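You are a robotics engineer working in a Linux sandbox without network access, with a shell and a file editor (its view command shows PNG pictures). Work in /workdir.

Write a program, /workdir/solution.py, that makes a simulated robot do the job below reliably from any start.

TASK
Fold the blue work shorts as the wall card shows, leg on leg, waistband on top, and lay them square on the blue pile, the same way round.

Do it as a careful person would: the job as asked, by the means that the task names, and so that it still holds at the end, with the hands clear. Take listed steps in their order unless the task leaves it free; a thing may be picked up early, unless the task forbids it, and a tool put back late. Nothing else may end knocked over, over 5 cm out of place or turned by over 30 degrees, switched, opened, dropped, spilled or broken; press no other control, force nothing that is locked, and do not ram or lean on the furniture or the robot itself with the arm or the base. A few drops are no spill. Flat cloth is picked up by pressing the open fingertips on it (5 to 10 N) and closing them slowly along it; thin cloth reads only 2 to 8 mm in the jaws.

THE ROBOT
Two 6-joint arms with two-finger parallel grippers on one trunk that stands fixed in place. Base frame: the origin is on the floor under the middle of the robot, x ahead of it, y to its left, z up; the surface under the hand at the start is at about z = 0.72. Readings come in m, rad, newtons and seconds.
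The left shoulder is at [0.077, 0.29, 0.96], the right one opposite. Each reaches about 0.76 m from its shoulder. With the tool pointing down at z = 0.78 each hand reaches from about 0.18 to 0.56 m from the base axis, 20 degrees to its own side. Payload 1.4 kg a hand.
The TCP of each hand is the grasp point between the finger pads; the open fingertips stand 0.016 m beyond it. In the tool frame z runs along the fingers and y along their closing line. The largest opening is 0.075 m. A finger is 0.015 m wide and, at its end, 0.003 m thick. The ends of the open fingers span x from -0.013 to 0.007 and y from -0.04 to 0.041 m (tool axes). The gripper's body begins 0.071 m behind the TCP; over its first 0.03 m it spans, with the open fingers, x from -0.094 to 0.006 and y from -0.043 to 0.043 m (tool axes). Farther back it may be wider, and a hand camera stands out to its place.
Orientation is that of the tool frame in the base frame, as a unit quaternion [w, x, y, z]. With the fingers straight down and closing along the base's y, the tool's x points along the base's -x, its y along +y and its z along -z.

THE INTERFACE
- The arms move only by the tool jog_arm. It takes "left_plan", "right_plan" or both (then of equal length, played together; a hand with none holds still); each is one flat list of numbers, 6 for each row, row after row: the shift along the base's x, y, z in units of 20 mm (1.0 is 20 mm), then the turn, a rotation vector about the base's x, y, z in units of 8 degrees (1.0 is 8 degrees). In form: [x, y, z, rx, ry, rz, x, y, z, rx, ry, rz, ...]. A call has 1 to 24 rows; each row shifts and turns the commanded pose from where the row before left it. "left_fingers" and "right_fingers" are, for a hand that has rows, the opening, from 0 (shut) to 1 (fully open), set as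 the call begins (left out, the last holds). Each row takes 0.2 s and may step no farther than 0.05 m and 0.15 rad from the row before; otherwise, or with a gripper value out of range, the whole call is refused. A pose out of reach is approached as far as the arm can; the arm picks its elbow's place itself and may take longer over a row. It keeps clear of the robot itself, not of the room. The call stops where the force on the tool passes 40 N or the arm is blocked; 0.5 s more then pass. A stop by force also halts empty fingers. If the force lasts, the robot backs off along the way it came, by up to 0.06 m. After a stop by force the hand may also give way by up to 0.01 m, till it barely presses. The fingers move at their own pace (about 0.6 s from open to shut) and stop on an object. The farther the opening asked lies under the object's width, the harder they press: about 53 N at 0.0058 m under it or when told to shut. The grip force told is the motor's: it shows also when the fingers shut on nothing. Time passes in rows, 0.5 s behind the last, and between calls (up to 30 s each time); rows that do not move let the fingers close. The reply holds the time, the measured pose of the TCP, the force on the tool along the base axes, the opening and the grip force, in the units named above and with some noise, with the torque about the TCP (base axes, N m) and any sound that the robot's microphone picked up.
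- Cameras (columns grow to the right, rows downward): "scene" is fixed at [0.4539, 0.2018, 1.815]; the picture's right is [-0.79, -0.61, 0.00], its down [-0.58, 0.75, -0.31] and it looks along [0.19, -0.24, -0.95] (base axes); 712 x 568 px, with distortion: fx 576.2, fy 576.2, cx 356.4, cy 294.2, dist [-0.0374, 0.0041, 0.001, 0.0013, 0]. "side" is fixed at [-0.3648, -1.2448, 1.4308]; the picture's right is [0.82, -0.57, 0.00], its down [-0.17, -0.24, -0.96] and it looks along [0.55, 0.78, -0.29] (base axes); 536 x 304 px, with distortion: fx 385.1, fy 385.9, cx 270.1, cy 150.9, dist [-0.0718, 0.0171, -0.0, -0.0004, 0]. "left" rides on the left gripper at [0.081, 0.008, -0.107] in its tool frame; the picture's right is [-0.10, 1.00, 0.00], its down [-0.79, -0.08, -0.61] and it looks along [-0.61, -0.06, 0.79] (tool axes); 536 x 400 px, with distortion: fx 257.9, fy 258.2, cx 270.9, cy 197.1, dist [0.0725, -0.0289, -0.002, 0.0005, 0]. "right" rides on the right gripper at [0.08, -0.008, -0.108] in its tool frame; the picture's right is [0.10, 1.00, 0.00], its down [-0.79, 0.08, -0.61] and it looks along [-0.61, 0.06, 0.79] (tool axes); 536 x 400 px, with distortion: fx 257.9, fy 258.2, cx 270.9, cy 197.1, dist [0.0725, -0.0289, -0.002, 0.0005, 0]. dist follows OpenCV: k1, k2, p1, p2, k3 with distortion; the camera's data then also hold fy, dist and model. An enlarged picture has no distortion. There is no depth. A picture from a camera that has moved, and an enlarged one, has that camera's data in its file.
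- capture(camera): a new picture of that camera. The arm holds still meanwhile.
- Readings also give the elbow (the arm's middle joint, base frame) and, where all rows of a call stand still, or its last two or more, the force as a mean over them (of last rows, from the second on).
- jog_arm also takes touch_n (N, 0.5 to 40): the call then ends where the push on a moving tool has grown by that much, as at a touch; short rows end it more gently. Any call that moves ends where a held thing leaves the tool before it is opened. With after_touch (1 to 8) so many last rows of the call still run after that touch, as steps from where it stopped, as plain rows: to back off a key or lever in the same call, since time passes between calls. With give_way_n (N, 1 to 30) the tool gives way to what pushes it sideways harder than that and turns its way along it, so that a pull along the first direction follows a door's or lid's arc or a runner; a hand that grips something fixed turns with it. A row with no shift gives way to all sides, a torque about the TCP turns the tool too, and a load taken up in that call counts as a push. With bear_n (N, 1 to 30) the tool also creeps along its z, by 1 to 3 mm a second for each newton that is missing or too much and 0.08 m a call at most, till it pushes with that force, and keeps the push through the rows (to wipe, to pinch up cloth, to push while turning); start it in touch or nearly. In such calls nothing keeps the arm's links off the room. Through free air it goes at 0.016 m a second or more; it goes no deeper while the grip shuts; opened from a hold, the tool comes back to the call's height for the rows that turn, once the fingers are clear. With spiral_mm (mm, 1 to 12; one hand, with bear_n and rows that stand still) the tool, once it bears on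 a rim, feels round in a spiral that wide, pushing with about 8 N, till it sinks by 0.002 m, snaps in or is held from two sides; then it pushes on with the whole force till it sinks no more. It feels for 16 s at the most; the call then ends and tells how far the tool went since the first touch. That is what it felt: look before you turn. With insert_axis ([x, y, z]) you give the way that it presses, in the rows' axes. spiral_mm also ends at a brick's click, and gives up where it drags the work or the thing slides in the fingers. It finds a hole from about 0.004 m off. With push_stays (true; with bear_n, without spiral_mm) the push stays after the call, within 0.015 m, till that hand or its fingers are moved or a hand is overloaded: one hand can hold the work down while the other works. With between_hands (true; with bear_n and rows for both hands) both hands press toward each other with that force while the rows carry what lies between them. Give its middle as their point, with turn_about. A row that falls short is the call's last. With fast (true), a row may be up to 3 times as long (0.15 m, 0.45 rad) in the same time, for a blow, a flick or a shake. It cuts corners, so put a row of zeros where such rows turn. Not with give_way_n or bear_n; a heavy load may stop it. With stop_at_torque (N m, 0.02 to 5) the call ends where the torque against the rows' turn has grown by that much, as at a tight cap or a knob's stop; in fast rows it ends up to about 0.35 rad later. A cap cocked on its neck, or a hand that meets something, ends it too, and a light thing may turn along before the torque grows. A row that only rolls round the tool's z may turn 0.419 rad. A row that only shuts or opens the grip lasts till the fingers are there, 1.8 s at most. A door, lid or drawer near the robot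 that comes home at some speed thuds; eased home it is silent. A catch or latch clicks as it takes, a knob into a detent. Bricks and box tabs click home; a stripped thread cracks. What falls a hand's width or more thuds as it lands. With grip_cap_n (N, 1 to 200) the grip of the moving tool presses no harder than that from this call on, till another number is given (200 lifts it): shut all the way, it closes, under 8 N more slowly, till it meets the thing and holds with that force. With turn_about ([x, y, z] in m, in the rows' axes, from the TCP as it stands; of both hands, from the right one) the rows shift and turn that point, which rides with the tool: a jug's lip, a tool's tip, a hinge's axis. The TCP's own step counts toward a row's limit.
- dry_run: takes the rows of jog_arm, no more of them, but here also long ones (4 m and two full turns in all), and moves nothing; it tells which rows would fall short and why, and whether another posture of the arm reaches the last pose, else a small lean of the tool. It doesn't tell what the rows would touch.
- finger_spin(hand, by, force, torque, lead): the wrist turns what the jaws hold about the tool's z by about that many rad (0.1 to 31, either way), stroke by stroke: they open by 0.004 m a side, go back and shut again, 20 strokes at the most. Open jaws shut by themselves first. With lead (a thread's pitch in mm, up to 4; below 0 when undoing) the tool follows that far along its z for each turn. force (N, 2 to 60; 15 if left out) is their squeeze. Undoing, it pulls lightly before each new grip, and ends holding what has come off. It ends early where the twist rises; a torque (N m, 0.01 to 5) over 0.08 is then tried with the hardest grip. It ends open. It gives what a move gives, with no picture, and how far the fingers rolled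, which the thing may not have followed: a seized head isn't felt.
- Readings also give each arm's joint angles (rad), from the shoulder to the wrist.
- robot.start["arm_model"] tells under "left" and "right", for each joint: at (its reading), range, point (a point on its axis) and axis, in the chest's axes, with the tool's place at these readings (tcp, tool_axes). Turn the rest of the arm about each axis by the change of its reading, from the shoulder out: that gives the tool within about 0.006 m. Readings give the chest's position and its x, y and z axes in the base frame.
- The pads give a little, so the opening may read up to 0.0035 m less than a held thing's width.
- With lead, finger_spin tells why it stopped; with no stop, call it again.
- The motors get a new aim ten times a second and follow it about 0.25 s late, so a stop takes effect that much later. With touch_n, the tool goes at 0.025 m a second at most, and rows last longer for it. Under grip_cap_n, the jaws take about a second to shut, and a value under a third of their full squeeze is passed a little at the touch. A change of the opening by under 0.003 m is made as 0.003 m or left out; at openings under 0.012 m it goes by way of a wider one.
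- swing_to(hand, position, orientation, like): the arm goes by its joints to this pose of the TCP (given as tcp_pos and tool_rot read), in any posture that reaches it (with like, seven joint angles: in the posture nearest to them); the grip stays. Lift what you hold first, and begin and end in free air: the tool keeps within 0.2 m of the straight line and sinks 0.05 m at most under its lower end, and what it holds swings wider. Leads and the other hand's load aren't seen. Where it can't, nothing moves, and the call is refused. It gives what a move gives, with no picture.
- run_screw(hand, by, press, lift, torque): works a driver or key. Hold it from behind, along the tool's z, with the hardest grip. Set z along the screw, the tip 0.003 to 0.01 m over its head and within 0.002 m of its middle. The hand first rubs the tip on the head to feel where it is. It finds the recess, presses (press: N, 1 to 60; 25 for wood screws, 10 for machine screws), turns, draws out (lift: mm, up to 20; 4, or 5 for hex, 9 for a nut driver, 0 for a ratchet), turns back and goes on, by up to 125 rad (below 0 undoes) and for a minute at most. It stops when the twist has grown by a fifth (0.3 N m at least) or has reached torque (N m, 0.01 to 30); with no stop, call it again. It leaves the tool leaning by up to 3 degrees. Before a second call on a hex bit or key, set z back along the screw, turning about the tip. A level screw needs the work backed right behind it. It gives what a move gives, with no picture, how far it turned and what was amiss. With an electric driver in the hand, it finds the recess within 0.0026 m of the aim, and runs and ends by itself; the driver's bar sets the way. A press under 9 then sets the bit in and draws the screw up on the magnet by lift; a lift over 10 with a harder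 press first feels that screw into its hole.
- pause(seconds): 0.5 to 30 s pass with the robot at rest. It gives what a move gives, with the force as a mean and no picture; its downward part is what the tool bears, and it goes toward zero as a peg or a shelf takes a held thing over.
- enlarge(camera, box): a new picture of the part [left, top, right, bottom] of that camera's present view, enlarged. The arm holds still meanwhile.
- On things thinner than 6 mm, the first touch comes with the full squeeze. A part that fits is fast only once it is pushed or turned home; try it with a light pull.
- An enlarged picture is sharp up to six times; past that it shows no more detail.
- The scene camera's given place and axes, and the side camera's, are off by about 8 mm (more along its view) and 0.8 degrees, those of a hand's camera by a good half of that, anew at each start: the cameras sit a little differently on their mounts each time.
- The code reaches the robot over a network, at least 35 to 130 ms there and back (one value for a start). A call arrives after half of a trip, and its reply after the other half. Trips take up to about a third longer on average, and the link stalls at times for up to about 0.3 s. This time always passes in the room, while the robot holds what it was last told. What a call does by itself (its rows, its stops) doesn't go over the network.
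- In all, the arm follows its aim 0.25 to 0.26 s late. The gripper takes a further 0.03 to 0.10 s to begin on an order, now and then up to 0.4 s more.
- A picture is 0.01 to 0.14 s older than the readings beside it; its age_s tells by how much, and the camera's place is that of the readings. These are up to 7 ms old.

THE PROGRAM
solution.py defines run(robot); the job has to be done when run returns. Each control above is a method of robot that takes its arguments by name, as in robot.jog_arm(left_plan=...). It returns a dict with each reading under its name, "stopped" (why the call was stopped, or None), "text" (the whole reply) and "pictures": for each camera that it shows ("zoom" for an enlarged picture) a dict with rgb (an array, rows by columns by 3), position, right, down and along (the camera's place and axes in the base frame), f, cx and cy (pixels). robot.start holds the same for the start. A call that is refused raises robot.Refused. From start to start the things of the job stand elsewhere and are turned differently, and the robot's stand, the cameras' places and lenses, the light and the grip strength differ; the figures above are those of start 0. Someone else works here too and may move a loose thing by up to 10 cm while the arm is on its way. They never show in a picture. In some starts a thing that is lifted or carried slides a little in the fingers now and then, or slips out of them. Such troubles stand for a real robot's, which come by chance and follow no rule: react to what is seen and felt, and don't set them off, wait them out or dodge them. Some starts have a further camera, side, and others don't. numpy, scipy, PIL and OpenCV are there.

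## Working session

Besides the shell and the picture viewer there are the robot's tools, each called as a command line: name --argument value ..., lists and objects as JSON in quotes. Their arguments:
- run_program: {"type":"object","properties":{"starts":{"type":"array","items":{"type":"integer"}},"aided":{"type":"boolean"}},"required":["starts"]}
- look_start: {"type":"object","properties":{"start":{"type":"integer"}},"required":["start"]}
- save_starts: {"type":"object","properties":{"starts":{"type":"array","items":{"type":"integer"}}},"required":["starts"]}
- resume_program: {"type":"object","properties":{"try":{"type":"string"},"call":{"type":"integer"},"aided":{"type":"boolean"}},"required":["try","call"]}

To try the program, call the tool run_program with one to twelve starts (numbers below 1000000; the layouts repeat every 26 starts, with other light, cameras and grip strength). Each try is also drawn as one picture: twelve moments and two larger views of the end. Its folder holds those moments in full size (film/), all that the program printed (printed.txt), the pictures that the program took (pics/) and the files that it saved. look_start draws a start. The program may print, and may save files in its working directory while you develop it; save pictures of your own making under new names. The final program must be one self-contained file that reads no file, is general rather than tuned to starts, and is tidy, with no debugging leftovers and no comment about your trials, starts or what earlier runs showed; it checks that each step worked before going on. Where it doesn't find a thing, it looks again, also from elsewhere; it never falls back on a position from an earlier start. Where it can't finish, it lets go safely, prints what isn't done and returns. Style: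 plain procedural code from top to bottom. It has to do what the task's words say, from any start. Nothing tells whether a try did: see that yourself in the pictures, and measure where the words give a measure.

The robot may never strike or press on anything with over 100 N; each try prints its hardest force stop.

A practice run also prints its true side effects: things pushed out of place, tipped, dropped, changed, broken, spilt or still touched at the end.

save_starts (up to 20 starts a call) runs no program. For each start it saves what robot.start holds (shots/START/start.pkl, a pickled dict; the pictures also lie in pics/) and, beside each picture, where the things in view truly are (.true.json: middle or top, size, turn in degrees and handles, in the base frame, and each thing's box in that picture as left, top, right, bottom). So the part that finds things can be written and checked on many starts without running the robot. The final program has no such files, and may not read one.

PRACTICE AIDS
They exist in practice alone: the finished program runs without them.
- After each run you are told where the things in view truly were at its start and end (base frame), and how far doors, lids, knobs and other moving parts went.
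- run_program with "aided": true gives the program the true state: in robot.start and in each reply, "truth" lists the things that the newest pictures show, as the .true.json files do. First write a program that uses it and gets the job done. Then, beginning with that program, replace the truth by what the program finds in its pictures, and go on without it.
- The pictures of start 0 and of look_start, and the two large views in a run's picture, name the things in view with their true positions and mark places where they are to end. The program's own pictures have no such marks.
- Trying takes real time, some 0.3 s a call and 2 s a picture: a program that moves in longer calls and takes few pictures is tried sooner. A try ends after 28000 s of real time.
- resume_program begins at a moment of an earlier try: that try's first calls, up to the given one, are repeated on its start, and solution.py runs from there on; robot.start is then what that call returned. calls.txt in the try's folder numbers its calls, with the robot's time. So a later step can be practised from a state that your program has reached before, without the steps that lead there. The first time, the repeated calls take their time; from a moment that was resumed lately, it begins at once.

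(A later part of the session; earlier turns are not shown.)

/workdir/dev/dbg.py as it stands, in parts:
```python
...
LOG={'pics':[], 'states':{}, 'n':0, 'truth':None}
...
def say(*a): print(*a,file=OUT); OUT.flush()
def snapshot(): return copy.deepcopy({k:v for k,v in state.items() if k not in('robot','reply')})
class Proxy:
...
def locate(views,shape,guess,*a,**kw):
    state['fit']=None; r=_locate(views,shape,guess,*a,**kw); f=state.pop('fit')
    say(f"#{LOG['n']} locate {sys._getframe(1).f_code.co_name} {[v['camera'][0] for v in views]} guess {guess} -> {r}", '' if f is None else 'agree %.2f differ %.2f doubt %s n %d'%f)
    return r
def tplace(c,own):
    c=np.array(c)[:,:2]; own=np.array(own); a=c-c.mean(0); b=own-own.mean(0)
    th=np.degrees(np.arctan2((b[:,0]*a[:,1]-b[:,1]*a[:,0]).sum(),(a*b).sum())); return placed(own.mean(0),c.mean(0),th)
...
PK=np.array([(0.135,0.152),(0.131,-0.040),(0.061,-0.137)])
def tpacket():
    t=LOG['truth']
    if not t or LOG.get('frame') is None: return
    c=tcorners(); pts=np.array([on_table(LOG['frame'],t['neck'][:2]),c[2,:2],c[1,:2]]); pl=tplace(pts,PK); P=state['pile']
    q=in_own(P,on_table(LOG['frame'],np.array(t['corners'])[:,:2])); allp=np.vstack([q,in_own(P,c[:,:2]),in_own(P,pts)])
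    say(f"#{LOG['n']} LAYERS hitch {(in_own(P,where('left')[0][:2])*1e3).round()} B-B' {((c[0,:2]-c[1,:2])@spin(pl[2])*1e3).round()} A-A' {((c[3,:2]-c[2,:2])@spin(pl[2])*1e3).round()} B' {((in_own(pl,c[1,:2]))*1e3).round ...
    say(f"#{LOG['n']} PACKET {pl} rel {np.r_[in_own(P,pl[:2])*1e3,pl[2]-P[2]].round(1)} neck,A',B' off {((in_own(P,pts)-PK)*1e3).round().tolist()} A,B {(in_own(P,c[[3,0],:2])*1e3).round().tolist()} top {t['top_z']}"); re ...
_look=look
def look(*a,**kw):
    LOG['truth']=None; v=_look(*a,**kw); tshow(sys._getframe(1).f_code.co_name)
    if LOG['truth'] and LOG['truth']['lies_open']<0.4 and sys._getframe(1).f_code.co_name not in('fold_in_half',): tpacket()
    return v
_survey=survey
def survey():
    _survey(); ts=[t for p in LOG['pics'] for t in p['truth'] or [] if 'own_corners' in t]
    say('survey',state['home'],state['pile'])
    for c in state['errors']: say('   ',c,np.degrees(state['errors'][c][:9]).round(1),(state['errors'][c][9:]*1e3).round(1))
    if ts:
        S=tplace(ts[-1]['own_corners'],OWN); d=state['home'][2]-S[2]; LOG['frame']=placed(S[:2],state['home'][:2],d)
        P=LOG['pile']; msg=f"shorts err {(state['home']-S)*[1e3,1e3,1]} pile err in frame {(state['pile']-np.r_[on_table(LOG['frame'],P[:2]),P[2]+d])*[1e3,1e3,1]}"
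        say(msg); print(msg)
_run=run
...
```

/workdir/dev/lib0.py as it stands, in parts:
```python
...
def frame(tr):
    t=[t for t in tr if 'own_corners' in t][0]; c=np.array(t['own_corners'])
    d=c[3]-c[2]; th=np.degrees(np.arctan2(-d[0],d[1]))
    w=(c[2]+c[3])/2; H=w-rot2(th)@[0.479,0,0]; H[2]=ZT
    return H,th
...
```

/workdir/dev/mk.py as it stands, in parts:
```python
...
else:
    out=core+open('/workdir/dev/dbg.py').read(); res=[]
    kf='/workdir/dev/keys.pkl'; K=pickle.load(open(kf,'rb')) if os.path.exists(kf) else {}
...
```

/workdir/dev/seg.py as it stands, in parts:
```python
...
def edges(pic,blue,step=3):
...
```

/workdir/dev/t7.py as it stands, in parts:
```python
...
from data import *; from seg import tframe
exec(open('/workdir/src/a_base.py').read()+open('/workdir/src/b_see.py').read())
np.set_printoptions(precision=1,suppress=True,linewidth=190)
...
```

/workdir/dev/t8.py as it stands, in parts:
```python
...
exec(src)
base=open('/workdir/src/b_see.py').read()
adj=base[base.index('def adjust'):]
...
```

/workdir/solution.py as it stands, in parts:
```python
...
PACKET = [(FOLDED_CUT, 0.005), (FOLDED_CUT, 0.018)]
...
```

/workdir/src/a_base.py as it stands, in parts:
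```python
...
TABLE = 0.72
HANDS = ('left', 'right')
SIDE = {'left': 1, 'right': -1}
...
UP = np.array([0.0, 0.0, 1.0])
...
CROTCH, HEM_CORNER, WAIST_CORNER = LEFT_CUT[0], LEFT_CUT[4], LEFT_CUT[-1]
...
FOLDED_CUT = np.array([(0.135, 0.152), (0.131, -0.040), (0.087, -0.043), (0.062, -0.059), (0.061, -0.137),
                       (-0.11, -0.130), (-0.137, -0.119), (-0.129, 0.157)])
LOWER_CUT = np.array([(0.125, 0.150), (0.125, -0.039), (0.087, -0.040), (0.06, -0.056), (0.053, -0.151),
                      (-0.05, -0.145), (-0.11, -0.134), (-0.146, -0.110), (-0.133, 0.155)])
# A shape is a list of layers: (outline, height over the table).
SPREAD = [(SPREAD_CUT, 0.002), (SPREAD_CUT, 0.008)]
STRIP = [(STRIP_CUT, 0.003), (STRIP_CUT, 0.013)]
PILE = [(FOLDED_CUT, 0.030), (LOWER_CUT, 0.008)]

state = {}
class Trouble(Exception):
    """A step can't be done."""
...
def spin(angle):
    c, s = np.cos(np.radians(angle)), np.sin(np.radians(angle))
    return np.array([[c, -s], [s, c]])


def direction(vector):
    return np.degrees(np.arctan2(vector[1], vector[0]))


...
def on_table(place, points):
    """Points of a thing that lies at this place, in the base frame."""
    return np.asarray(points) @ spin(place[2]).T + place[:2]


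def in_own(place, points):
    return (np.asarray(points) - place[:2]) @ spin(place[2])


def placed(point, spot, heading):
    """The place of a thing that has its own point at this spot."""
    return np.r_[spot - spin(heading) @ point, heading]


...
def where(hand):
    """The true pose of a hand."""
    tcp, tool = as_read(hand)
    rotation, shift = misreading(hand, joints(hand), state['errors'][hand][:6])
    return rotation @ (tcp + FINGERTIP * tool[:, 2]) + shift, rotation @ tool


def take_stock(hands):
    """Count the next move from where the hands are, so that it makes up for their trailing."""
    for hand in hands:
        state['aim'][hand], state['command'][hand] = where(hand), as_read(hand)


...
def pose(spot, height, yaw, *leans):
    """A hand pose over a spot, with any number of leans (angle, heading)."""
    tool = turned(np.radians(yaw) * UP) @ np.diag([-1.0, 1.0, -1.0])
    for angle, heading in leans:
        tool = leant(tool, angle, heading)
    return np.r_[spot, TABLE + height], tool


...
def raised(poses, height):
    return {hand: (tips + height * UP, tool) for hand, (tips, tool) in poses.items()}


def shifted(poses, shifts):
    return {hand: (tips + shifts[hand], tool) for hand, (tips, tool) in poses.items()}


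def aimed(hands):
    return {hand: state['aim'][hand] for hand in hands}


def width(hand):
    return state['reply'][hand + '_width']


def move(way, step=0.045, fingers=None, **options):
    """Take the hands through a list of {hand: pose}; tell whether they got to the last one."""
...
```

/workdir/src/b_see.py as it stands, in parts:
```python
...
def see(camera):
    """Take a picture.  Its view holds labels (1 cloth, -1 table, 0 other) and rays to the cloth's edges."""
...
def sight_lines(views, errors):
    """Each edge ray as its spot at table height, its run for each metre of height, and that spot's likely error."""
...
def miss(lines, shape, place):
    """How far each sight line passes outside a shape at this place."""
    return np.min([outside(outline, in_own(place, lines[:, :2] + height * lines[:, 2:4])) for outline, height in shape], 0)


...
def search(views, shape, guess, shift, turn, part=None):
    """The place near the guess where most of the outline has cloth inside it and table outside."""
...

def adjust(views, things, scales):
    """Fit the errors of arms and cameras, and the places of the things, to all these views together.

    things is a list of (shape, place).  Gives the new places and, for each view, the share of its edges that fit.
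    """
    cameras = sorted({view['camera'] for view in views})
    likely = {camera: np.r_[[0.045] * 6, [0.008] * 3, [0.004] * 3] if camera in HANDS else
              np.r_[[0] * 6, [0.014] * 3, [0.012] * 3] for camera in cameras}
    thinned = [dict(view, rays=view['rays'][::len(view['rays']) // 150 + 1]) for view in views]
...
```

```bash
cd /workdir && ls runs/030_start19/film runs/030_start19/pics | tail -22; python - <<'E'
import cv2,glob,numpy as np
ims=[]
for s in (19,7,8,1):
    f=sorted(glob.glob(f'/workdir/runs/030_start{s}/pics/*left*.png'))[-1]; a=cv2.imread(f)
    f=sorted(glob.glob(f'/workdir/runs/030_start{s}/pics/*right*.png'))[-1]; b=cv2.imread(f)[90:240,170:371]; b=cv2.resize(b,(536,400),interpolation=cv2.INTER_CUBIC)
    im=np.vstack([a,b[::-1,::-1]]); ims.append(cv2.convertScaleAbs(im,alpha=230/np.percentile(im,90)))
cv2.imwrite('/workdir/out/a.png',cv2.resize(np.hstack(ims),None,fx=0.87,fy=0.87))
E
```

```text
129_left.json
129_left.png
130_right.json
130_right.png
132_scene.json
132_scene.png
133_left.json
133_left.png
134_right.json
134_right.png
137_scene.json
137_scene.png
138_left.json
138_left.png
139_right.json
139_right.png
142_scene.json
142_scene.png
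143_left.json
143_left.png
144_right.json
144_right.png
```

View /workdir/out/a.png

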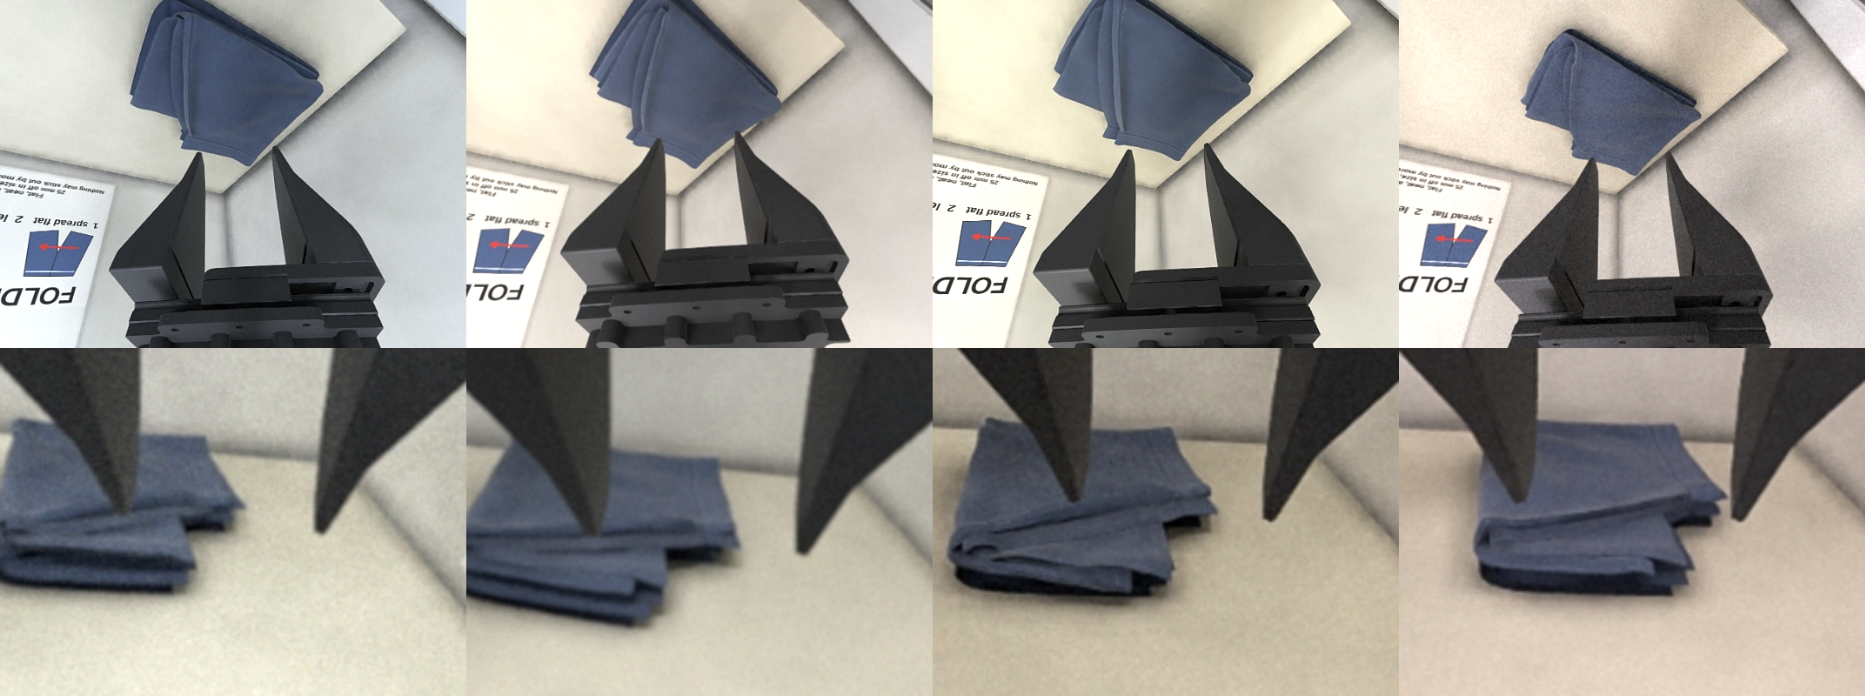

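```bash
cd /workdir && cp -r src /tmp/src_030 && python - <<'E'
s=open('src/a_base.py').read()
s=s.replace('''# A shape is a list of layers''','''# The shorts as they come out of the second fold.
PACKET_CUT = np.array([(0.143, 0.160), (0.141, 0.09), (0.147, -0.046), (0.09, -0.051), (0.061, -0.068), (0.059, -0.148),
                       (0.02, -0.152), (-0.05, -0.146), (-0.12, -0.128), (-0.137, -0.115), (-0.13, 0.16)])
# A shape is a list of layers''')
s=s.replace('''PILE = [(FOLDED_CUT, 0.030), (LOWER_CUT, 0.008)]
''','''PACKET = [(PACKET_CUT, 0.006), (PACKET_CUT, 0.016)]
PILE = [(FOLDED_CUT, 0.030), (LOWER_CUT, 0.008)]
FULL_PILE = PILE + [(PACKET_CUT, 0.036), (PACKET_CUT, 0.052)]
''')
open('src/a_base.py','w').write(s)
s=open('src/b_see.py').read()
s=s.replace('''def adjust(views''','''def beside(views, shape, place):
    """The views without the edges that belong to this shape."""
    return [dict(view, rays=view['rays'][miss(sight_lines([view], state['errors']), shape, place) > 0.008]) for view in views]


def sticks_out(views, shape, place):
    """How far the cloth's edges reach beyond a shape, stray points aside."""
    misses = miss(sight_lines(views, state['errors']), shape, place)
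    misses = misses[np.abs(misses) < 0.15]
    return np.percentile(misses, 95) if len(misses) else np.inf


def adjust(views''')
open('src/b_see.py','w').write(s)
E
cat > src/c_steps.py <<'E'
# ---------------------------------------------------------------- small actions

def look(cameras=('scene',) + HANDS):
    state['views'] = [see(camera) for camera in cameras]
    return state['views']


def overview():
    """Poses high over the table's near edge from which the hands' cameras see the work."""
    return {hand: pose((0.255, 0.26 * side), 0.33, -30 * side, (20, -25 * side)) for hand, side in SIDE.items()}


def watch_pose(pile):
    """Where the right hand's camera sees the pile and the table before it."""
    return pose((0.38, min(0.08, pile[1] - 0.48)), 0.31, 75, (28, 65))


def stand_back():
    """Take the open hands up, back along the table and then out to the overview."""
    up = {hand: (np.r_[tips[:2], max(tips[2], TABLE + 0.12)], tool) for hand, (tips, tool) in aimed(HANDS).items()}
    back = {hand: (np.r_[0.32, (2 * up[hand][0][1] + tips[1]) / 3, TABLE + 0.26], tool) for hand, (tips, tool) in overview().items()}
    move([up, back, overview()], fingers=1)
    take_stock(HANDS)


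def find(name, shape, guess, shift=0.12, turn=16, part=None):
    """Locate a thing in the last pictures; failing that, look again from elsewhere and search more widely."""
    place = locate(state['views'], shape, guess, shift, turn, part)
    if place is None:
        stand_back()
        views = look()
        move([{hand: pose((0.3, 0.2 * side), 0.29, -80 * side, (18, 0)) for hand, side in SIDE.items()}])
        state['views'] = views + look(HANDS)
        place = locate(state['views'], shape, guess, shift + 0.1, turn + 10, part)
        if place is None:
            raise Trouble(name + ' could not be found')
        stand_back()
    return place


def hover(poses, fingers):
    """Bring the hands over these poses, from above."""
    if not move([raised(poses, 0.14), raised(poses, 0.07)], fingers=fingers):
        raise Trouble('the hands did not get over the cloth')


def approach(places, find_again, poses_at, fingers):
    """Hover over the cloth and look again, until it is seen to lie where the hands are.  Gives its places."""
    for _ in range(4):
        hover(poses_at(places), fingers)
        look()
        places = find_again(places)
        if all(np.linalg.norm(tips + 0.07 * UP - state['aim'][hand][0]) < 0.025 for hand, (tips, _) in poses_at(places).items()):
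            return places
    raise Trouble('the shorts do not lie still')


def press(poses, force):
    """Set the fingertips on the cloth and bear on it."""
    take_stock(poses)
    move([raised(poses, 0.03), raised(poses, 0.003)], step=0.014)
    move([aimed(poses)] * 7, bear_n=force)


def lift(hands):
    """Go straight up from bearing on the cloth."""
    move([raised(aimed(hands), 0.08)], step=0.025)
    take_stock(hands)


def holding(hands, thickness):
    return all(width(hand) > thickness for hand in hands)


def pinch(places, find_again, poses_at, opening, force, thickness):
    """Press open fingertips on the cloth and close them along it, until each hand holds enough.  Gives its places."""
    for attempt in range(3):
        places = approach(places, find_again, poses_at, opening)
        press(poses_at(places), force + 2 * attempt)
        move([aimed(HANDS)] * 2, fingers=0, grip_cap_n=50, bear_n=force + 2 * attempt)
        if holding(HANDS, thickness):
            return places
        move([aimed(HANDS)] * 2, fingers=opening)
        lift(HANDS)
    raise Trouble('the cloth could not be pinched up')


def slide(way):
    """Press shut fingers on the cloth at the first poses, take it along through the others, stand back and look.

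    Friction holds the soft arms back, so each stage aims ahead by what the last one lacked.
    """
    press(way[0], 3)
    lead = {hand: 0.003 * UP for hand in way[0]}
    for poses in way[1:]:
        if not move([shifted(poses, lead)], step=0.025, bear_n=1):
            break
        for hand in lead:
            lead[hand][:2] = np.clip(lead[hand][:2] + 0.7 * (poses[hand][0] - where(hand)[0])[:2], -0.06, 0.06)
    move([{hand: (np.r_[where(hand)[0][:2], tips[2]], tool) for hand, (tips, tool) in aimed(lead).items()}])
    lift(lead)
    stand_back()
    look()


def let_go():
    """Set down whatever the hands hold and take them clear."""
    take_stock(HANDS)
    low = {hand: (np.r_[tips[:2], min(tips[2], TABLE + 0.06)], tool) for hand, (tips, tool) in aimed(HANDS).items()
           if 0.001 < width(hand) < 0.015}
    if low:
        move([low], step=0.02)
        move([aimed(low)], fingers=0.6)
    stand_back()


# ---------------------------------------------------------------- the steps

# Parts of the spread shorts: (u from, u to, v from, v to).
BODY = (0.22, 0.6, -0.4, 0.12)
INNER_LEG = (-0.1, 0.175, 0.0, 0.22)
LEFT_CORNERS = {'left': (0.37, 0.6, 0.07, 0.4), 'right': (-0.1, 0.16, 0.2, 0.4)}
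RIGHT_ENDS = {'left': (0.3, 0.6, -0.4, -0.05), 'right': (-0.1, 0.16, -0.4, -0.15)}
RIGHT_HALF = (-0.1, 0.6, -0.4, -0.08)
# The first fold: where the hands pinch the left half, and where they lay it on the right one.
GRIPS = {'left': np.array([0.451, 0.190]), 'right': np.array([0.035, 0.3075])}
LANDINGS = {'left': np.array([0.451, -0.182]), 'right': np.array([0.030, -0.297])}
RIDGE = np.array([0.203, -0.140])       # the middle of the second fold
# The folded shorts: where the left hand holds them, where their drag acts, and the part that stays down.
HITCH = np.array([-0.095, 0.120])
DRAG_CENTRE = np.array([-0.035, -0.022])
TRAILING_PART = (-0.11, 0.2, -0.2, 0.13)
UNFURLING = np.array([-0.019, 0.014])   # how far the raised corner reaches out again as it is lowered


def find_pile(guess):
    """Look for the pile with both hands' cameras, from further places if need be."""
    for aside in (0, 0.08, -0.08):
        y = min(guess[1] + aside, state['home'][1] + 0.62)
        move([{'left': pose((0.26, y - 0.1), 0.31, 35, (18, 30)), 'right': watch_pose(guess)}])
        views = look()
        move([{'left': pose((0.29, y - 0.15), 0.31, 80, (20, 25))}])
        views = views + look(['left'])
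        pile = locate(views, PILE, guess, 0.2, 30)
        if pile is not None:
            return pile, views
    raise Trouble('the pile could not be found')


def survey():
    """Find the shorts and the pile, and calibrate arms and cameras on their edges."""
    for _ in range(3):
        state['errors'] = {camera: np.zeros(12) for camera in state['errors']}
        take_stock(HANDS)
        views = look(HANDS)
        move([overview()], fingers=1)
        views = views + look()
        shorts = search([views[2]], SPREAD, np.array([0.24, 0.0, 0.0]), 0.25, 24)
        for u, v, height, yaw, lean in ((0.08, 0.24, 0.29, -90, 18), (0.2, 0.18, 0.24, -90, 25),
                                        (0.22, 0.18, 0.09, -90, 15), (0.09, 0.20, 0.13, 0, 0)):
            move([{hand: pose(np.clip(on_table(shorts, (u, v * side)), (0.3, -0.34), (0.47, 0.34)), height, yaw * side, (lean, 0))
                   for hand, side in SIDE.items()}])
            views = views + look(HANDS)
        (state['home'],), _ = adjust(views, [(SPREAD, shorts)], (8, 3))
        pile, more = find_pile(np.r_[on_table(state['home'], (0.2, 0.55)), state['home'][2]])
        (state['home'], state['pile']), fits = adjust(views + more, [(SPREAD, state['home']), (PILE, pile)], (2, 0.7))
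        stand_back()
        if np.mean(fits) > 0.5:
            return
    raise Trouble('the shorts are not to be seen spread flat')


def turn_shorts():
    """Give the spread shorts a quarter turn, so that their left side lies toward the robot."""
    home = state['home']
    goal = on_table(home, CROTCH)
    goal += np.clip((0.47, -0.04) - goal, (-0.02, -0.03), (0.07, 0.02))
    grips = {'left': (0.37, 0.18), 'right': (0.15, -0.205)}

    def poses_at(shorts, s=0):
        crotch = on_table(shorts, CROTCH)
        spot = crotch + (goal - crotch) * s ** 3 + (0, 0.035 * np.sin(np.pi * s))
        place = placed(CROTCH, spot, shorts[2] + (home[2] + 90 - shorts[2]) * s)
        return {hand: pose(on_table(place, grips[hand]), 0, yaw) for hand, yaw in (('left', 55 * s - 115), ('right', 90 * s))}

    shorts = approach(home, lambda old: find('the shorts', SPREAD, old), poses_at, 0)
    slide([poses_at(shorts, s) for s in np.linspace(0, 1, 13)])
    return find('the turned shorts', SPREAD, placed(CROTCH, goal, home[2] + 88), part=BODY)


def bring_leg(body):
    """Draw the left leg, which lags in the turn, into line, and push its corner in to where a hand can pinch it."""
    nearest = max(0.235, state['home'][0])
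    crotch = on_table(body, CROTCH)
    leg = find('the left leg', SPREAD, placed(CROTCH, crotch, body[2] - 25), 0.04, 34, INNER_LEG)
    if leg[2] < body[2] - 6:
        grip = next(((0.04, v) for v in np.arange(0.22, 0.08, -0.01) if on_table(leg, (0.04, v))[0] > nearest + 0.01), (0.04, 0.08))
        root = on_table(leg, CROTCH)
        way = [{'left': pose(on_table(body, (0.41, 0.08)), 0, -70),
                'right': pose(on_table(placed(CROTCH, root + (crotch - root) * s, leg[2] + (body[2] - leg[2]) * s), grip), 0, 88)}
               for s in np.linspace(0, 1, 6)]
        hover(way[0], 0)
        slide(way)
        leg = find('the left leg', SPREAD, body, 0.05, 14, INNER_LEG)
    for _ in range(3):
        push = nearest - on_table(leg, HEM_CORNER)[0]
        if push < 0.01:
            break
        grip = next(((0.05, v) for v in np.arange(0.27, 0.1, -0.01) if on_table(leg, (0.05, v))[0] > nearest - 0.015), (0.05, 0.1))
        spot, shift = on_table(leg, grip), (0.85 * push + 0.02) * np.array([1, 0.1])
        way = [{'right': pose(spot + shift * s, 0, 88, (6, 180))} for s in np.linspace(0, 1, 5)]
        hover(way[0], 0)
        slide(way)
        leg = find('the corner of the left leg', SPREAD, placed(grip, spot + shift, leg[2] + 8), 0.06, 24, LEFT_CORNERS['right'])
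    return {'left': body, 'right': leg}


def fold_leg_on_leg(corners):
    """Take the left side by waistband and hem, draw the shorts near, and lay the left half on the right."""
    def find_again(old):
        return {hand: find('a corner of the left side', SPREAD, old[hand], 0.06, 14, LEFT_CORNERS[hand]) for hand in HANDS}

    def poses_at(places):
        waist, hem = (on_table(places[hand], GRIPS[hand]) for hand in HANDS)
        return {'left': pose(waist, 0, places['left'][2] - 180),
                'right': pose(hem, 0, np.clip(places['right'][2], 80, 90 + 300 * max(0, hem[0] - 0.235)))}

    def held(x_left, z_left, lean_left, x_right, z_right, lean_right):
        span = np.linalg.norm(GRIPS['left'] - GRIPS['right']) - 0.004
        y = waist[1] - np.sqrt(span ** 2 - (z_left - z_right) ** 2 - (x_left - x_right) ** 2)
        return {'left': pose((x_left, waist[1]), z_left, -90, (lean_left, 0)),
                'right': pose((x_right, y), z_right, 90, (lean_right, 0))}

    def over(share, z_left, z_right, lean_left, lean_right):
        spots = {hand: on_table(ends[hand], LANDINGS[hand] * (1, share)) for hand in HANDS}
        return {'left': pose(spots['left'], z_left, ends['left'][2] - 180, (lean_left, 0)),
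                'right': pose(spots['right'], z_right, ends['right'][2], (lean_right, 0))}

    def update_ends(shift, turn):
        for hand in HANDS:
            seen = locate(state['views'], SPREAD, ends[hand], shift, turn, RIGHT_ENDS[hand])
            ends[hand] = ends[hand] if seen is None else seen

    pinch(corners, find_again, poses_at, 0.6, 7, 0.0013)
    waist, hem = (state['aim'][hand][0] for hand in HANDS)
    back = max(0.225, state['home'][0] - 0.06)
    move([held(waist[0] + 0.01, 0.04, -10, hem[0] + 0.015, 0.05, -10), held(waist[0], 0.10, -20, hem[0] + 0.01, 0.18, -15)], step=0.03)
    take_stock(HANDS)
    move([held(back + 0.06, 0.16, -10, back + 0.01, 0.27, 5), held(back + 0.05, 0.22, 0, back, 0.35, 15)], step=0.03)
    if not holding(HANDS, 0.001):
        raise Trouble('the left side slipped out of the fingers')
    lower = locate(look(), SPREAD, placed(CROTCH, np.array([back + 0.1, waist[1] - 0.26]), 96), part=RIGHT_HALF)
    if lower is None:
        raise Trouble('the right half could not be found')
    ends = {hand: lower for hand in HANDS}
    update_ends(0.05, 14)
    move([over(0, 0.17, 0.29, -10, 10), over(0.5, 0.11, 0.18, -20, 10), over(0.85, 0.05, 0.065, -25, 0)], step=0.03)
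    look()
    update_ends(0.03, 6)
    take_stock(HANDS)
    move([over(1, 0.016, 0.016, -25, 0)], step=0.015)
    move([shifted(aimed(HANDS), dict.fromkeys(HANDS, (0.005, 0, 0)))], fingers=0.25)
    move([shifted(aimed(HANDS), dict.fromkeys(HANDS, (0.015, 0, 0.05)))], step=0.015)
    stand_back()
    look()
    strip = find_strip(lower)
    if sticks_out(beside(state['views'], PILE, state['pile']), STRIP, strip) > 0.05:
        raise Trouble('the legs do not lie on each other')
    return strip


def find_strip(guess, turn=16):
    return find('the shorts folded leg on leg', STRIP, guess, turn=turn)


def turn_strip(strip):
    """Turn the folded shorts back, so that their hems lie toward the robot again."""
    pile = state['pile']
    goal = np.array([np.clip(state['home'][0] + 0.18, 0.43, 0.46), min(0.06, pile[1] - 0.35)])
    grips = {'left': ((0.35, -0.05), -50), 'right': ((0.07, -0.23), 38)}

    def poses_at(strip, s=0):
        start, heading = on_table(strip, RIDGE), strip[2] + (-17 - strip[2]) * s
        spot = start + (goal - start) * s
        if s > 0:               # keep the waistband's corner off the pile
            spot[1] = min(spot[1], pile[1] - 0.485 + 0.003 * max(0, 50 - heading))
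        place = placed(RIDGE, spot, heading)
        return {hand: pose(on_table(place, grip), 0, 0.8 * heading + yaw, (12 * s, -90 * SIDE[hand]))
                for hand, (grip, yaw) in grips.items()}

    for _ in range(3):
        strip = approach(strip, find_strip, poses_at, 0)
        slide([poses_at(strip, s) for s in np.linspace(0, 1, 15)])
        strip = find_strip(placed(RIDGE, goal, -12), 40)
        if strip[2] < 0:
            return strip
    raise Trouble('the folded shorts do not turn')


def on_ridge(middle, heading, height, lean):
    """Both hands on the line of the second fold, their fingers closing across it."""
    return {hand: pose(middle + spin(heading) @ (0, 0.105 * SIDE[hand]), height, heading + 90, (tilt, heading + 90), (lean, heading))
            for hand, tilt in (('left', -5), ('right', 20))}


def fold_in_half(strip):
    """Lift the shorts by the line of the fold and lay them down with the legs under the waistband.

    The left hand keeps hold of its corner.  Gives the heading in which they lie.
    """
    def along(s, height, lean):
        return on_ridge(end + spin(heading) @ (s, 0), heading, height, lean)

    state['pile'] = find_pile(state['pile'])[0]
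    stand_back()
    strip = pinch(strip, find_strip, lambda place: on_ridge(on_table(place, RIDGE), place[2], 0, 0), 1, 9, 0.005)
    middle, heading = on_table(strip, RIDGE), max(state['pile'][2], -4) - 23
    end = np.clip(on_table(state['pile'], (-0.04, -0.35)), (0.38, -0.1), (0.40, 0.25)) - spin(heading) @ (0, 0.105)
    move([on_ridge(middle + (0.01, 0), strip[2], 0.10, 8)], step=0.035)
    take_stock(HANDS)
    move([on_ridge(middle + (0.04, 0), (strip[2] + heading) / 2, 0.21, 30), along(0.24, 0.32, 52), along(0.31, 0.32, 60)], step=0.035)
    if not holding(HANDS, 0.004):
        raise Trouble('the fold slipped out of the fingers')
    move([along(0.32, 0.29, 60), along(0.26, 0.255, 55), along(0.235, 0.21, 50), along(0.15, 0.16, 40),
          along(0.07, 0.09, 35), along(0, 0.04, 30)], step=0.025)
    move([aimed(['right'])], fingers=0.6)
    move([{'right': along(-0.02, 0.06, 20)['right']}, {'right': along(-0.02, 0.14, 5)['right']},
          {'right': pose(end + (0, -0.2), 0.28, 70, (20, 60))}, {'right': watch_pose(state['pile'])}])
    return heading


def trail(path, heading, hitch):
    """The headings that the folded shorts take as their corner is drawn along a path toward the pile.

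    They swing round like a trailer: faster while they are all on the table.
    """
    headings = [heading]
    for spot, step in zip(path, np.diff(path, axis=0)):
        free = np.interp(spot[1], (-0.17, -0.09), (1, 0))
        slant = np.radians(direction(step) - headings[-1] - direction(hitch - DRAG_CENTRE) - 12 * free)
        headings.append(headings[-1] + np.degrees(np.linalg.norm(step) / (0.23 - 0.075 * free) * np.sin(slant)))
    return headings


def tow_path(start, heading, hitch):
    """The curve to the pile's corner after which the shorts lie square, in the pile's own frame."""
    s = np.linspace(0, 1, int(np.linalg.norm(hitch - start) / 0.025) + 2)[:, None]
    paths = [(1 - s) ** 2 * start + 2 * s * (1 - s) * (bend, 0.085) + s ** 2 * (hitch + UNFURLING)
             for bend in np.arange(-0.06, 0.24, 0.005)]
    return min(paths, key=lambda path: abs(trail(path, heading, hitch)[-1]))


def lay_on_pile(heading):
    """Draw the folded shorts by their raised corner onto the pile, looking twice on the way, and let go."""
    def towing(spot, heading, height, lean, tilt):
        yaw = pile[2] + heading
        return {'left': pose(on_table(pile, spot), height, yaw + 90, (tilt, yaw + 90), (lean, yaw))}

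    pile, hitch = state['pile'], HITCH
    heading -= pile[2]
    take_stock(['left'])
    look()
    for halt in (-0.11, -0.01, None):
        path = tow_path(in_own(pile, where('left')[0][:2]), heading, hitch)
        headings = trail(path, heading, hitch)
        to_go = np.linalg.norm(path - path[-1], axis=1)
        count = len(path) if halt is None else max(2, np.sum(path[:, 1] < halt))
        move([towing(path[k], headings[k], np.interp(to_go[k], (0, 0.11), (0.06, 0.085)), 19 + 22 * to_go[k],
                     np.interp(to_go[k], (0.11, 0.26, 0.5), (38, 20, -5))) for k in range(1, count)], step=0.03)
        if not holding(['left'], 0.004):
            raise Trouble('the folded shorts slipped out of the fingers')
        if halt is not None:
            heading, spot = headings[count - 1], where('left')[0][:2]
            views = beside(look()[::2], PILE, pile)
            packet = locate(views, PACKET, placed(hitch, spot, pile[2] + heading), 0.04, 16, TRAILING_PART)
            if packet is not None:
                heading, hitch = packet[2] - pile[2], 0.2 * hitch + 0.8 * in_own(packet, spot)
    take_stock(['left'])
    move([towing(path[-1], 0, 0.05, 20, 38)])
    look()
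    move([aimed(['left'])], fingers=0.6)
    move([towing(path[-1] + (-0.015, -0.025), 0, 0.10, 10, 33), towing(path[-1] + (0, -0.12), 0, 0.2, 0, 15),
          {'left': pose((0.26, pile[1] - 0.1), 0.31, 35, (18, 30))}])
    if sticks_out(look(), FULL_PILE, pile) > 0.025:
        raise Trouble('the shorts stick out over the pile')


def run(robot):
    begin(robot)
    to_do = ['folding leg on leg', 'folding in half', 'laying square on the pile']
    try:
        survey()
        strip = fold_leg_on_leg(bring_leg(turn_shorts()))
        to_do.pop(0)
        heading = fold_in_half(turn_strip(strip))
        to_do.pop(0)
        lay_on_pile(heading)
        print('The shorts lie folded on the pile.')
    except (Trouble, robot.Refused) as trouble:
        print(f'Not done: {", ".join(to_do)}; {trouble}.')
        let_go()


def begin(robot):
    state.update(robot=robot, reply=robot.start, model=robot.start['arm_model'], chest=np.array(robot.start['chest position']),
                 errors=dict.fromkeys(('scene',) + HANDS), blue={}, aim={}, command={})
E
python - <<'E'
s=open('/workdir/dev/dbg.py').read()
s=s.replace("if k not in('robot','reply')","if k not in('robot','reply','views')")
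a=s.index("def tpacket():"); b=s.index("_look=look")
s=s[:a]+'''def tpacket():
    t=LOG['truth']; TP=LOG.get('pile'); P=state['pile']
    if not t or TP is None: return
    c=in_own(TP,np.array(t['own_corners'])[:,:2]); neck=in_own(TP,t['neck'][:2]); allp=np.vstack([c,neck,in_own(TP,np.array(t['corners'])[:,:2])]); pl=tplace(np.array([neck,c[2],c[1]]),PK)
    say(f"#{LOG['n']} LAYERS hitch {(in_own(P,where('left')[0][:2])*1e3).round()} B-B' {((c[0]-c[1])@spin(pl[2])*1e3).round()} A-A' {((c[3]-c[2])@spin(pl[2])*1e3).round()} B' {((in_own(pl,c[1]))*1e3).round()} edges {((np.r_[allp.min(0),allp.max(0)]-[-.139,-.1585,.139,.1585])*1e3).round()} heading {pl[2]:.1f} top {t['top_z']}")
_out=sticks_out
def sticks_out(*a):
    r=_out(*a); say(f"#{LOG['n']} STICKS {r*1e3:.1f}"); return r
_adjust=adjust
def adjust(*a):
    r=_adjust(*a); say('FITS',np.round(r[1],2),np.mean(r[1]).round(2)); return r
_tow=tow_path
def tow_path(*a):
    r=_tow(*a); say('TOW',*a,'umax',r[:,0].max().round(3),'end heading',round(trail(r,*a[1:])[-1],1)); return r
'''+s[b:]
s=s.replace("if LOG['truth'] and LOG['truth']['lies_open']<0.4 and sys._getframe(1).f_code.co_name not in('fold_in_half',): tpacket()","if sys._getframe(1).f_code.co_name in('lay_on_pile','entry'): tpacket()")
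s=s.replace("say(f\"#{LOG['n']} locate {sys._getframe(1).f_code.co_name}","say(f\"#{LOG['n']} locate {sys._getframe(1+(sys._getframe(1).f_code.co_name=='find')).f_code.co_name}")
s=s.replace("        say(msg); print(msg)","        say(msg)")
open('/workdir/dev/dbg.py','w').write(s)
E
cat > dev/y3.py <<'E'
def entry():
    _run(state['robot']); P=state['pile']
    if LOG['truth'] and LOG['truth']['lies_open']<0.36:
        for v in (0.11,0.04,-0.03,-0.09):
            p={'left':pose(on_table(P,(-0.112,v)),0.045,P[2]+90,(15,P[2]+90),(10,P[2]+180))}
            move([raised(p,0.06)],fingers=0); press(p,12); lift(p)
        move([{'left': pose((0.26, P[1] - 0.1), 0.31, 35, (18, 30))}],fingers=1); look()
E
cat > /tmp/a.py <<'E'
exec(open('/workdir/dev/off.py').read())
for st in ((-0.1,-0.35),(-0.04,-0.35),(0.03,-0.35),(-0.09,-0.38)):
  for h in (HITCH,HITCH+(0.012,0.015),HITCH-(0.015,0.012)):
    p=tow_path(np.array(st),-22,h); H=trail(p,-22,h); k=np.sum(p[:,1]<-0.11)-1; j=np.sum(p[:,1]<-0.01)-1
    print(st,h,'umax',p[:,0].max().round(3),'stage1',p[k],round(H[k]),'stage2',p[j],round(H[j]),'end',round(H[-1],1),[round(trail(tow_path(p[m],H[m]+e,h),H[m]+e,h)[-1],1) for m in (k,j) for e in (-12,12)])
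E
python /tmp/a.py; python dev/mk.py dev dev/y3.py
```

```text
(-0.1, -0.35) [-0.095  0.12 ] umax 0.049 stage1 [ 0.03  -0.114] -55 stage2 [ 0.049 -0.025] -48 end 0.0 [np.float64(-0.1), np.float64(-0.1), np.float64(-0.1), np.float64(0.2)]
(-0.1, -0.35) [-0.083  0.135] umax 0.027 stage1 [ 0.007 -0.122] -47 stage2 [ 0.026 -0.034] -41 end 0.1 [np.float64(-0.1), np.float64(0.1), np.float64(0.0), np.float64(-0.1)]
(-0.1, -0.35) [-0.11   0.108] umax 0.061 stage1 [ 0.042 -0.115] -63 stage2 [ 0.061 -0.027] -56 end -2.0 [np.float64(-0.3), np.float64(-0.0), np.float64(-2.5), np.float64(-0.0)]
(-0.04, -0.35) [-0.095  0.12 ] umax 0.027 stage1 [ 0.024 -0.114] -43 stage2 [ 0.026 -0.025] -37 end -0.0 [np.float64(-0.1), np.float64(-0.0), np.float64(0.0), np.float64(1.8)]
(-0.04, -0.35) [-0.083  0.135] umax 0.008 stage1 [ 0.005 -0.122] -35 stage2 [ 0.007 -0.034] -30 end 0.1 [np.float64(0.1), np.float64(0.1), np.float64(-0.1), np.float64(1.8)]
(-0.04, -0.35) [-0.11   0.108] umax 0.051 stage1 [ 0.046 -0.115] -53 stage2 [ 0.05  -0.027] -46 end -0.1 [np.float64(-0.0), np.float64(0.0), np.float64(0.1), np.float64(1.0)]
(0.03, -0.35) [-0.095  0.12 ] umax 0.03 stage1 [ 0.019 -0.124] -29 stage2 [-0.004 -0.011] -22 end 0.1 [np.float64(0.0), np.float64(0.2), np.float64(-0.0), np.float64(4.3)]
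(0.03, -0.35) [-0.083  0.135] umax 0.03 stage1 [ 0.001 -0.122] -21 stage2 [-0.017 -0.034] -16 end -0.1 [np.float64(-0.1), np.float64(1.3), np.float64(0.0), np.float64(3.8)]
(0.03, -0.35) [-0.11   0.108] umax 0.041 stage1 [ 0.039 -0.125] -38 stage2 [ 0.018 -0.014] -31 end -0.1 [np.float64(0.0), np.float64(-0.1), np.float64(-0.0), np.float64(3.4)]
(-0.09, -0.38) [-0.095  0.12 ] umax 0.042 stage1 [ 0.03  -0.116] -52 stage2 [ 0.042 -0.031] -45 end -0.0 [np.float64(-0.1), np.float64(0.0), np.float64(0.0), np.float64(0.3)]
(-0.09, -0.38) [-0.083  0.135] umax 0.02 stage1 [ 0.009 -0.115] -44 stage2 [ 0.02  -0.028] -37 end -0.1 [np.float64(0.1), np.float64(0.1), np.float64(0.1), np.float64(0.8)]
(-0.09, -0.38) [-0.11   0.108] umax 0.063 stage1 [ 0.043 -0.14 ] -62 stage2 [ 0.063 -0.022] -53 end -0.6 [np.float64(-0.1), np.float64(-0.0), np.float64(-1.0), np.float64(0.1)]
```

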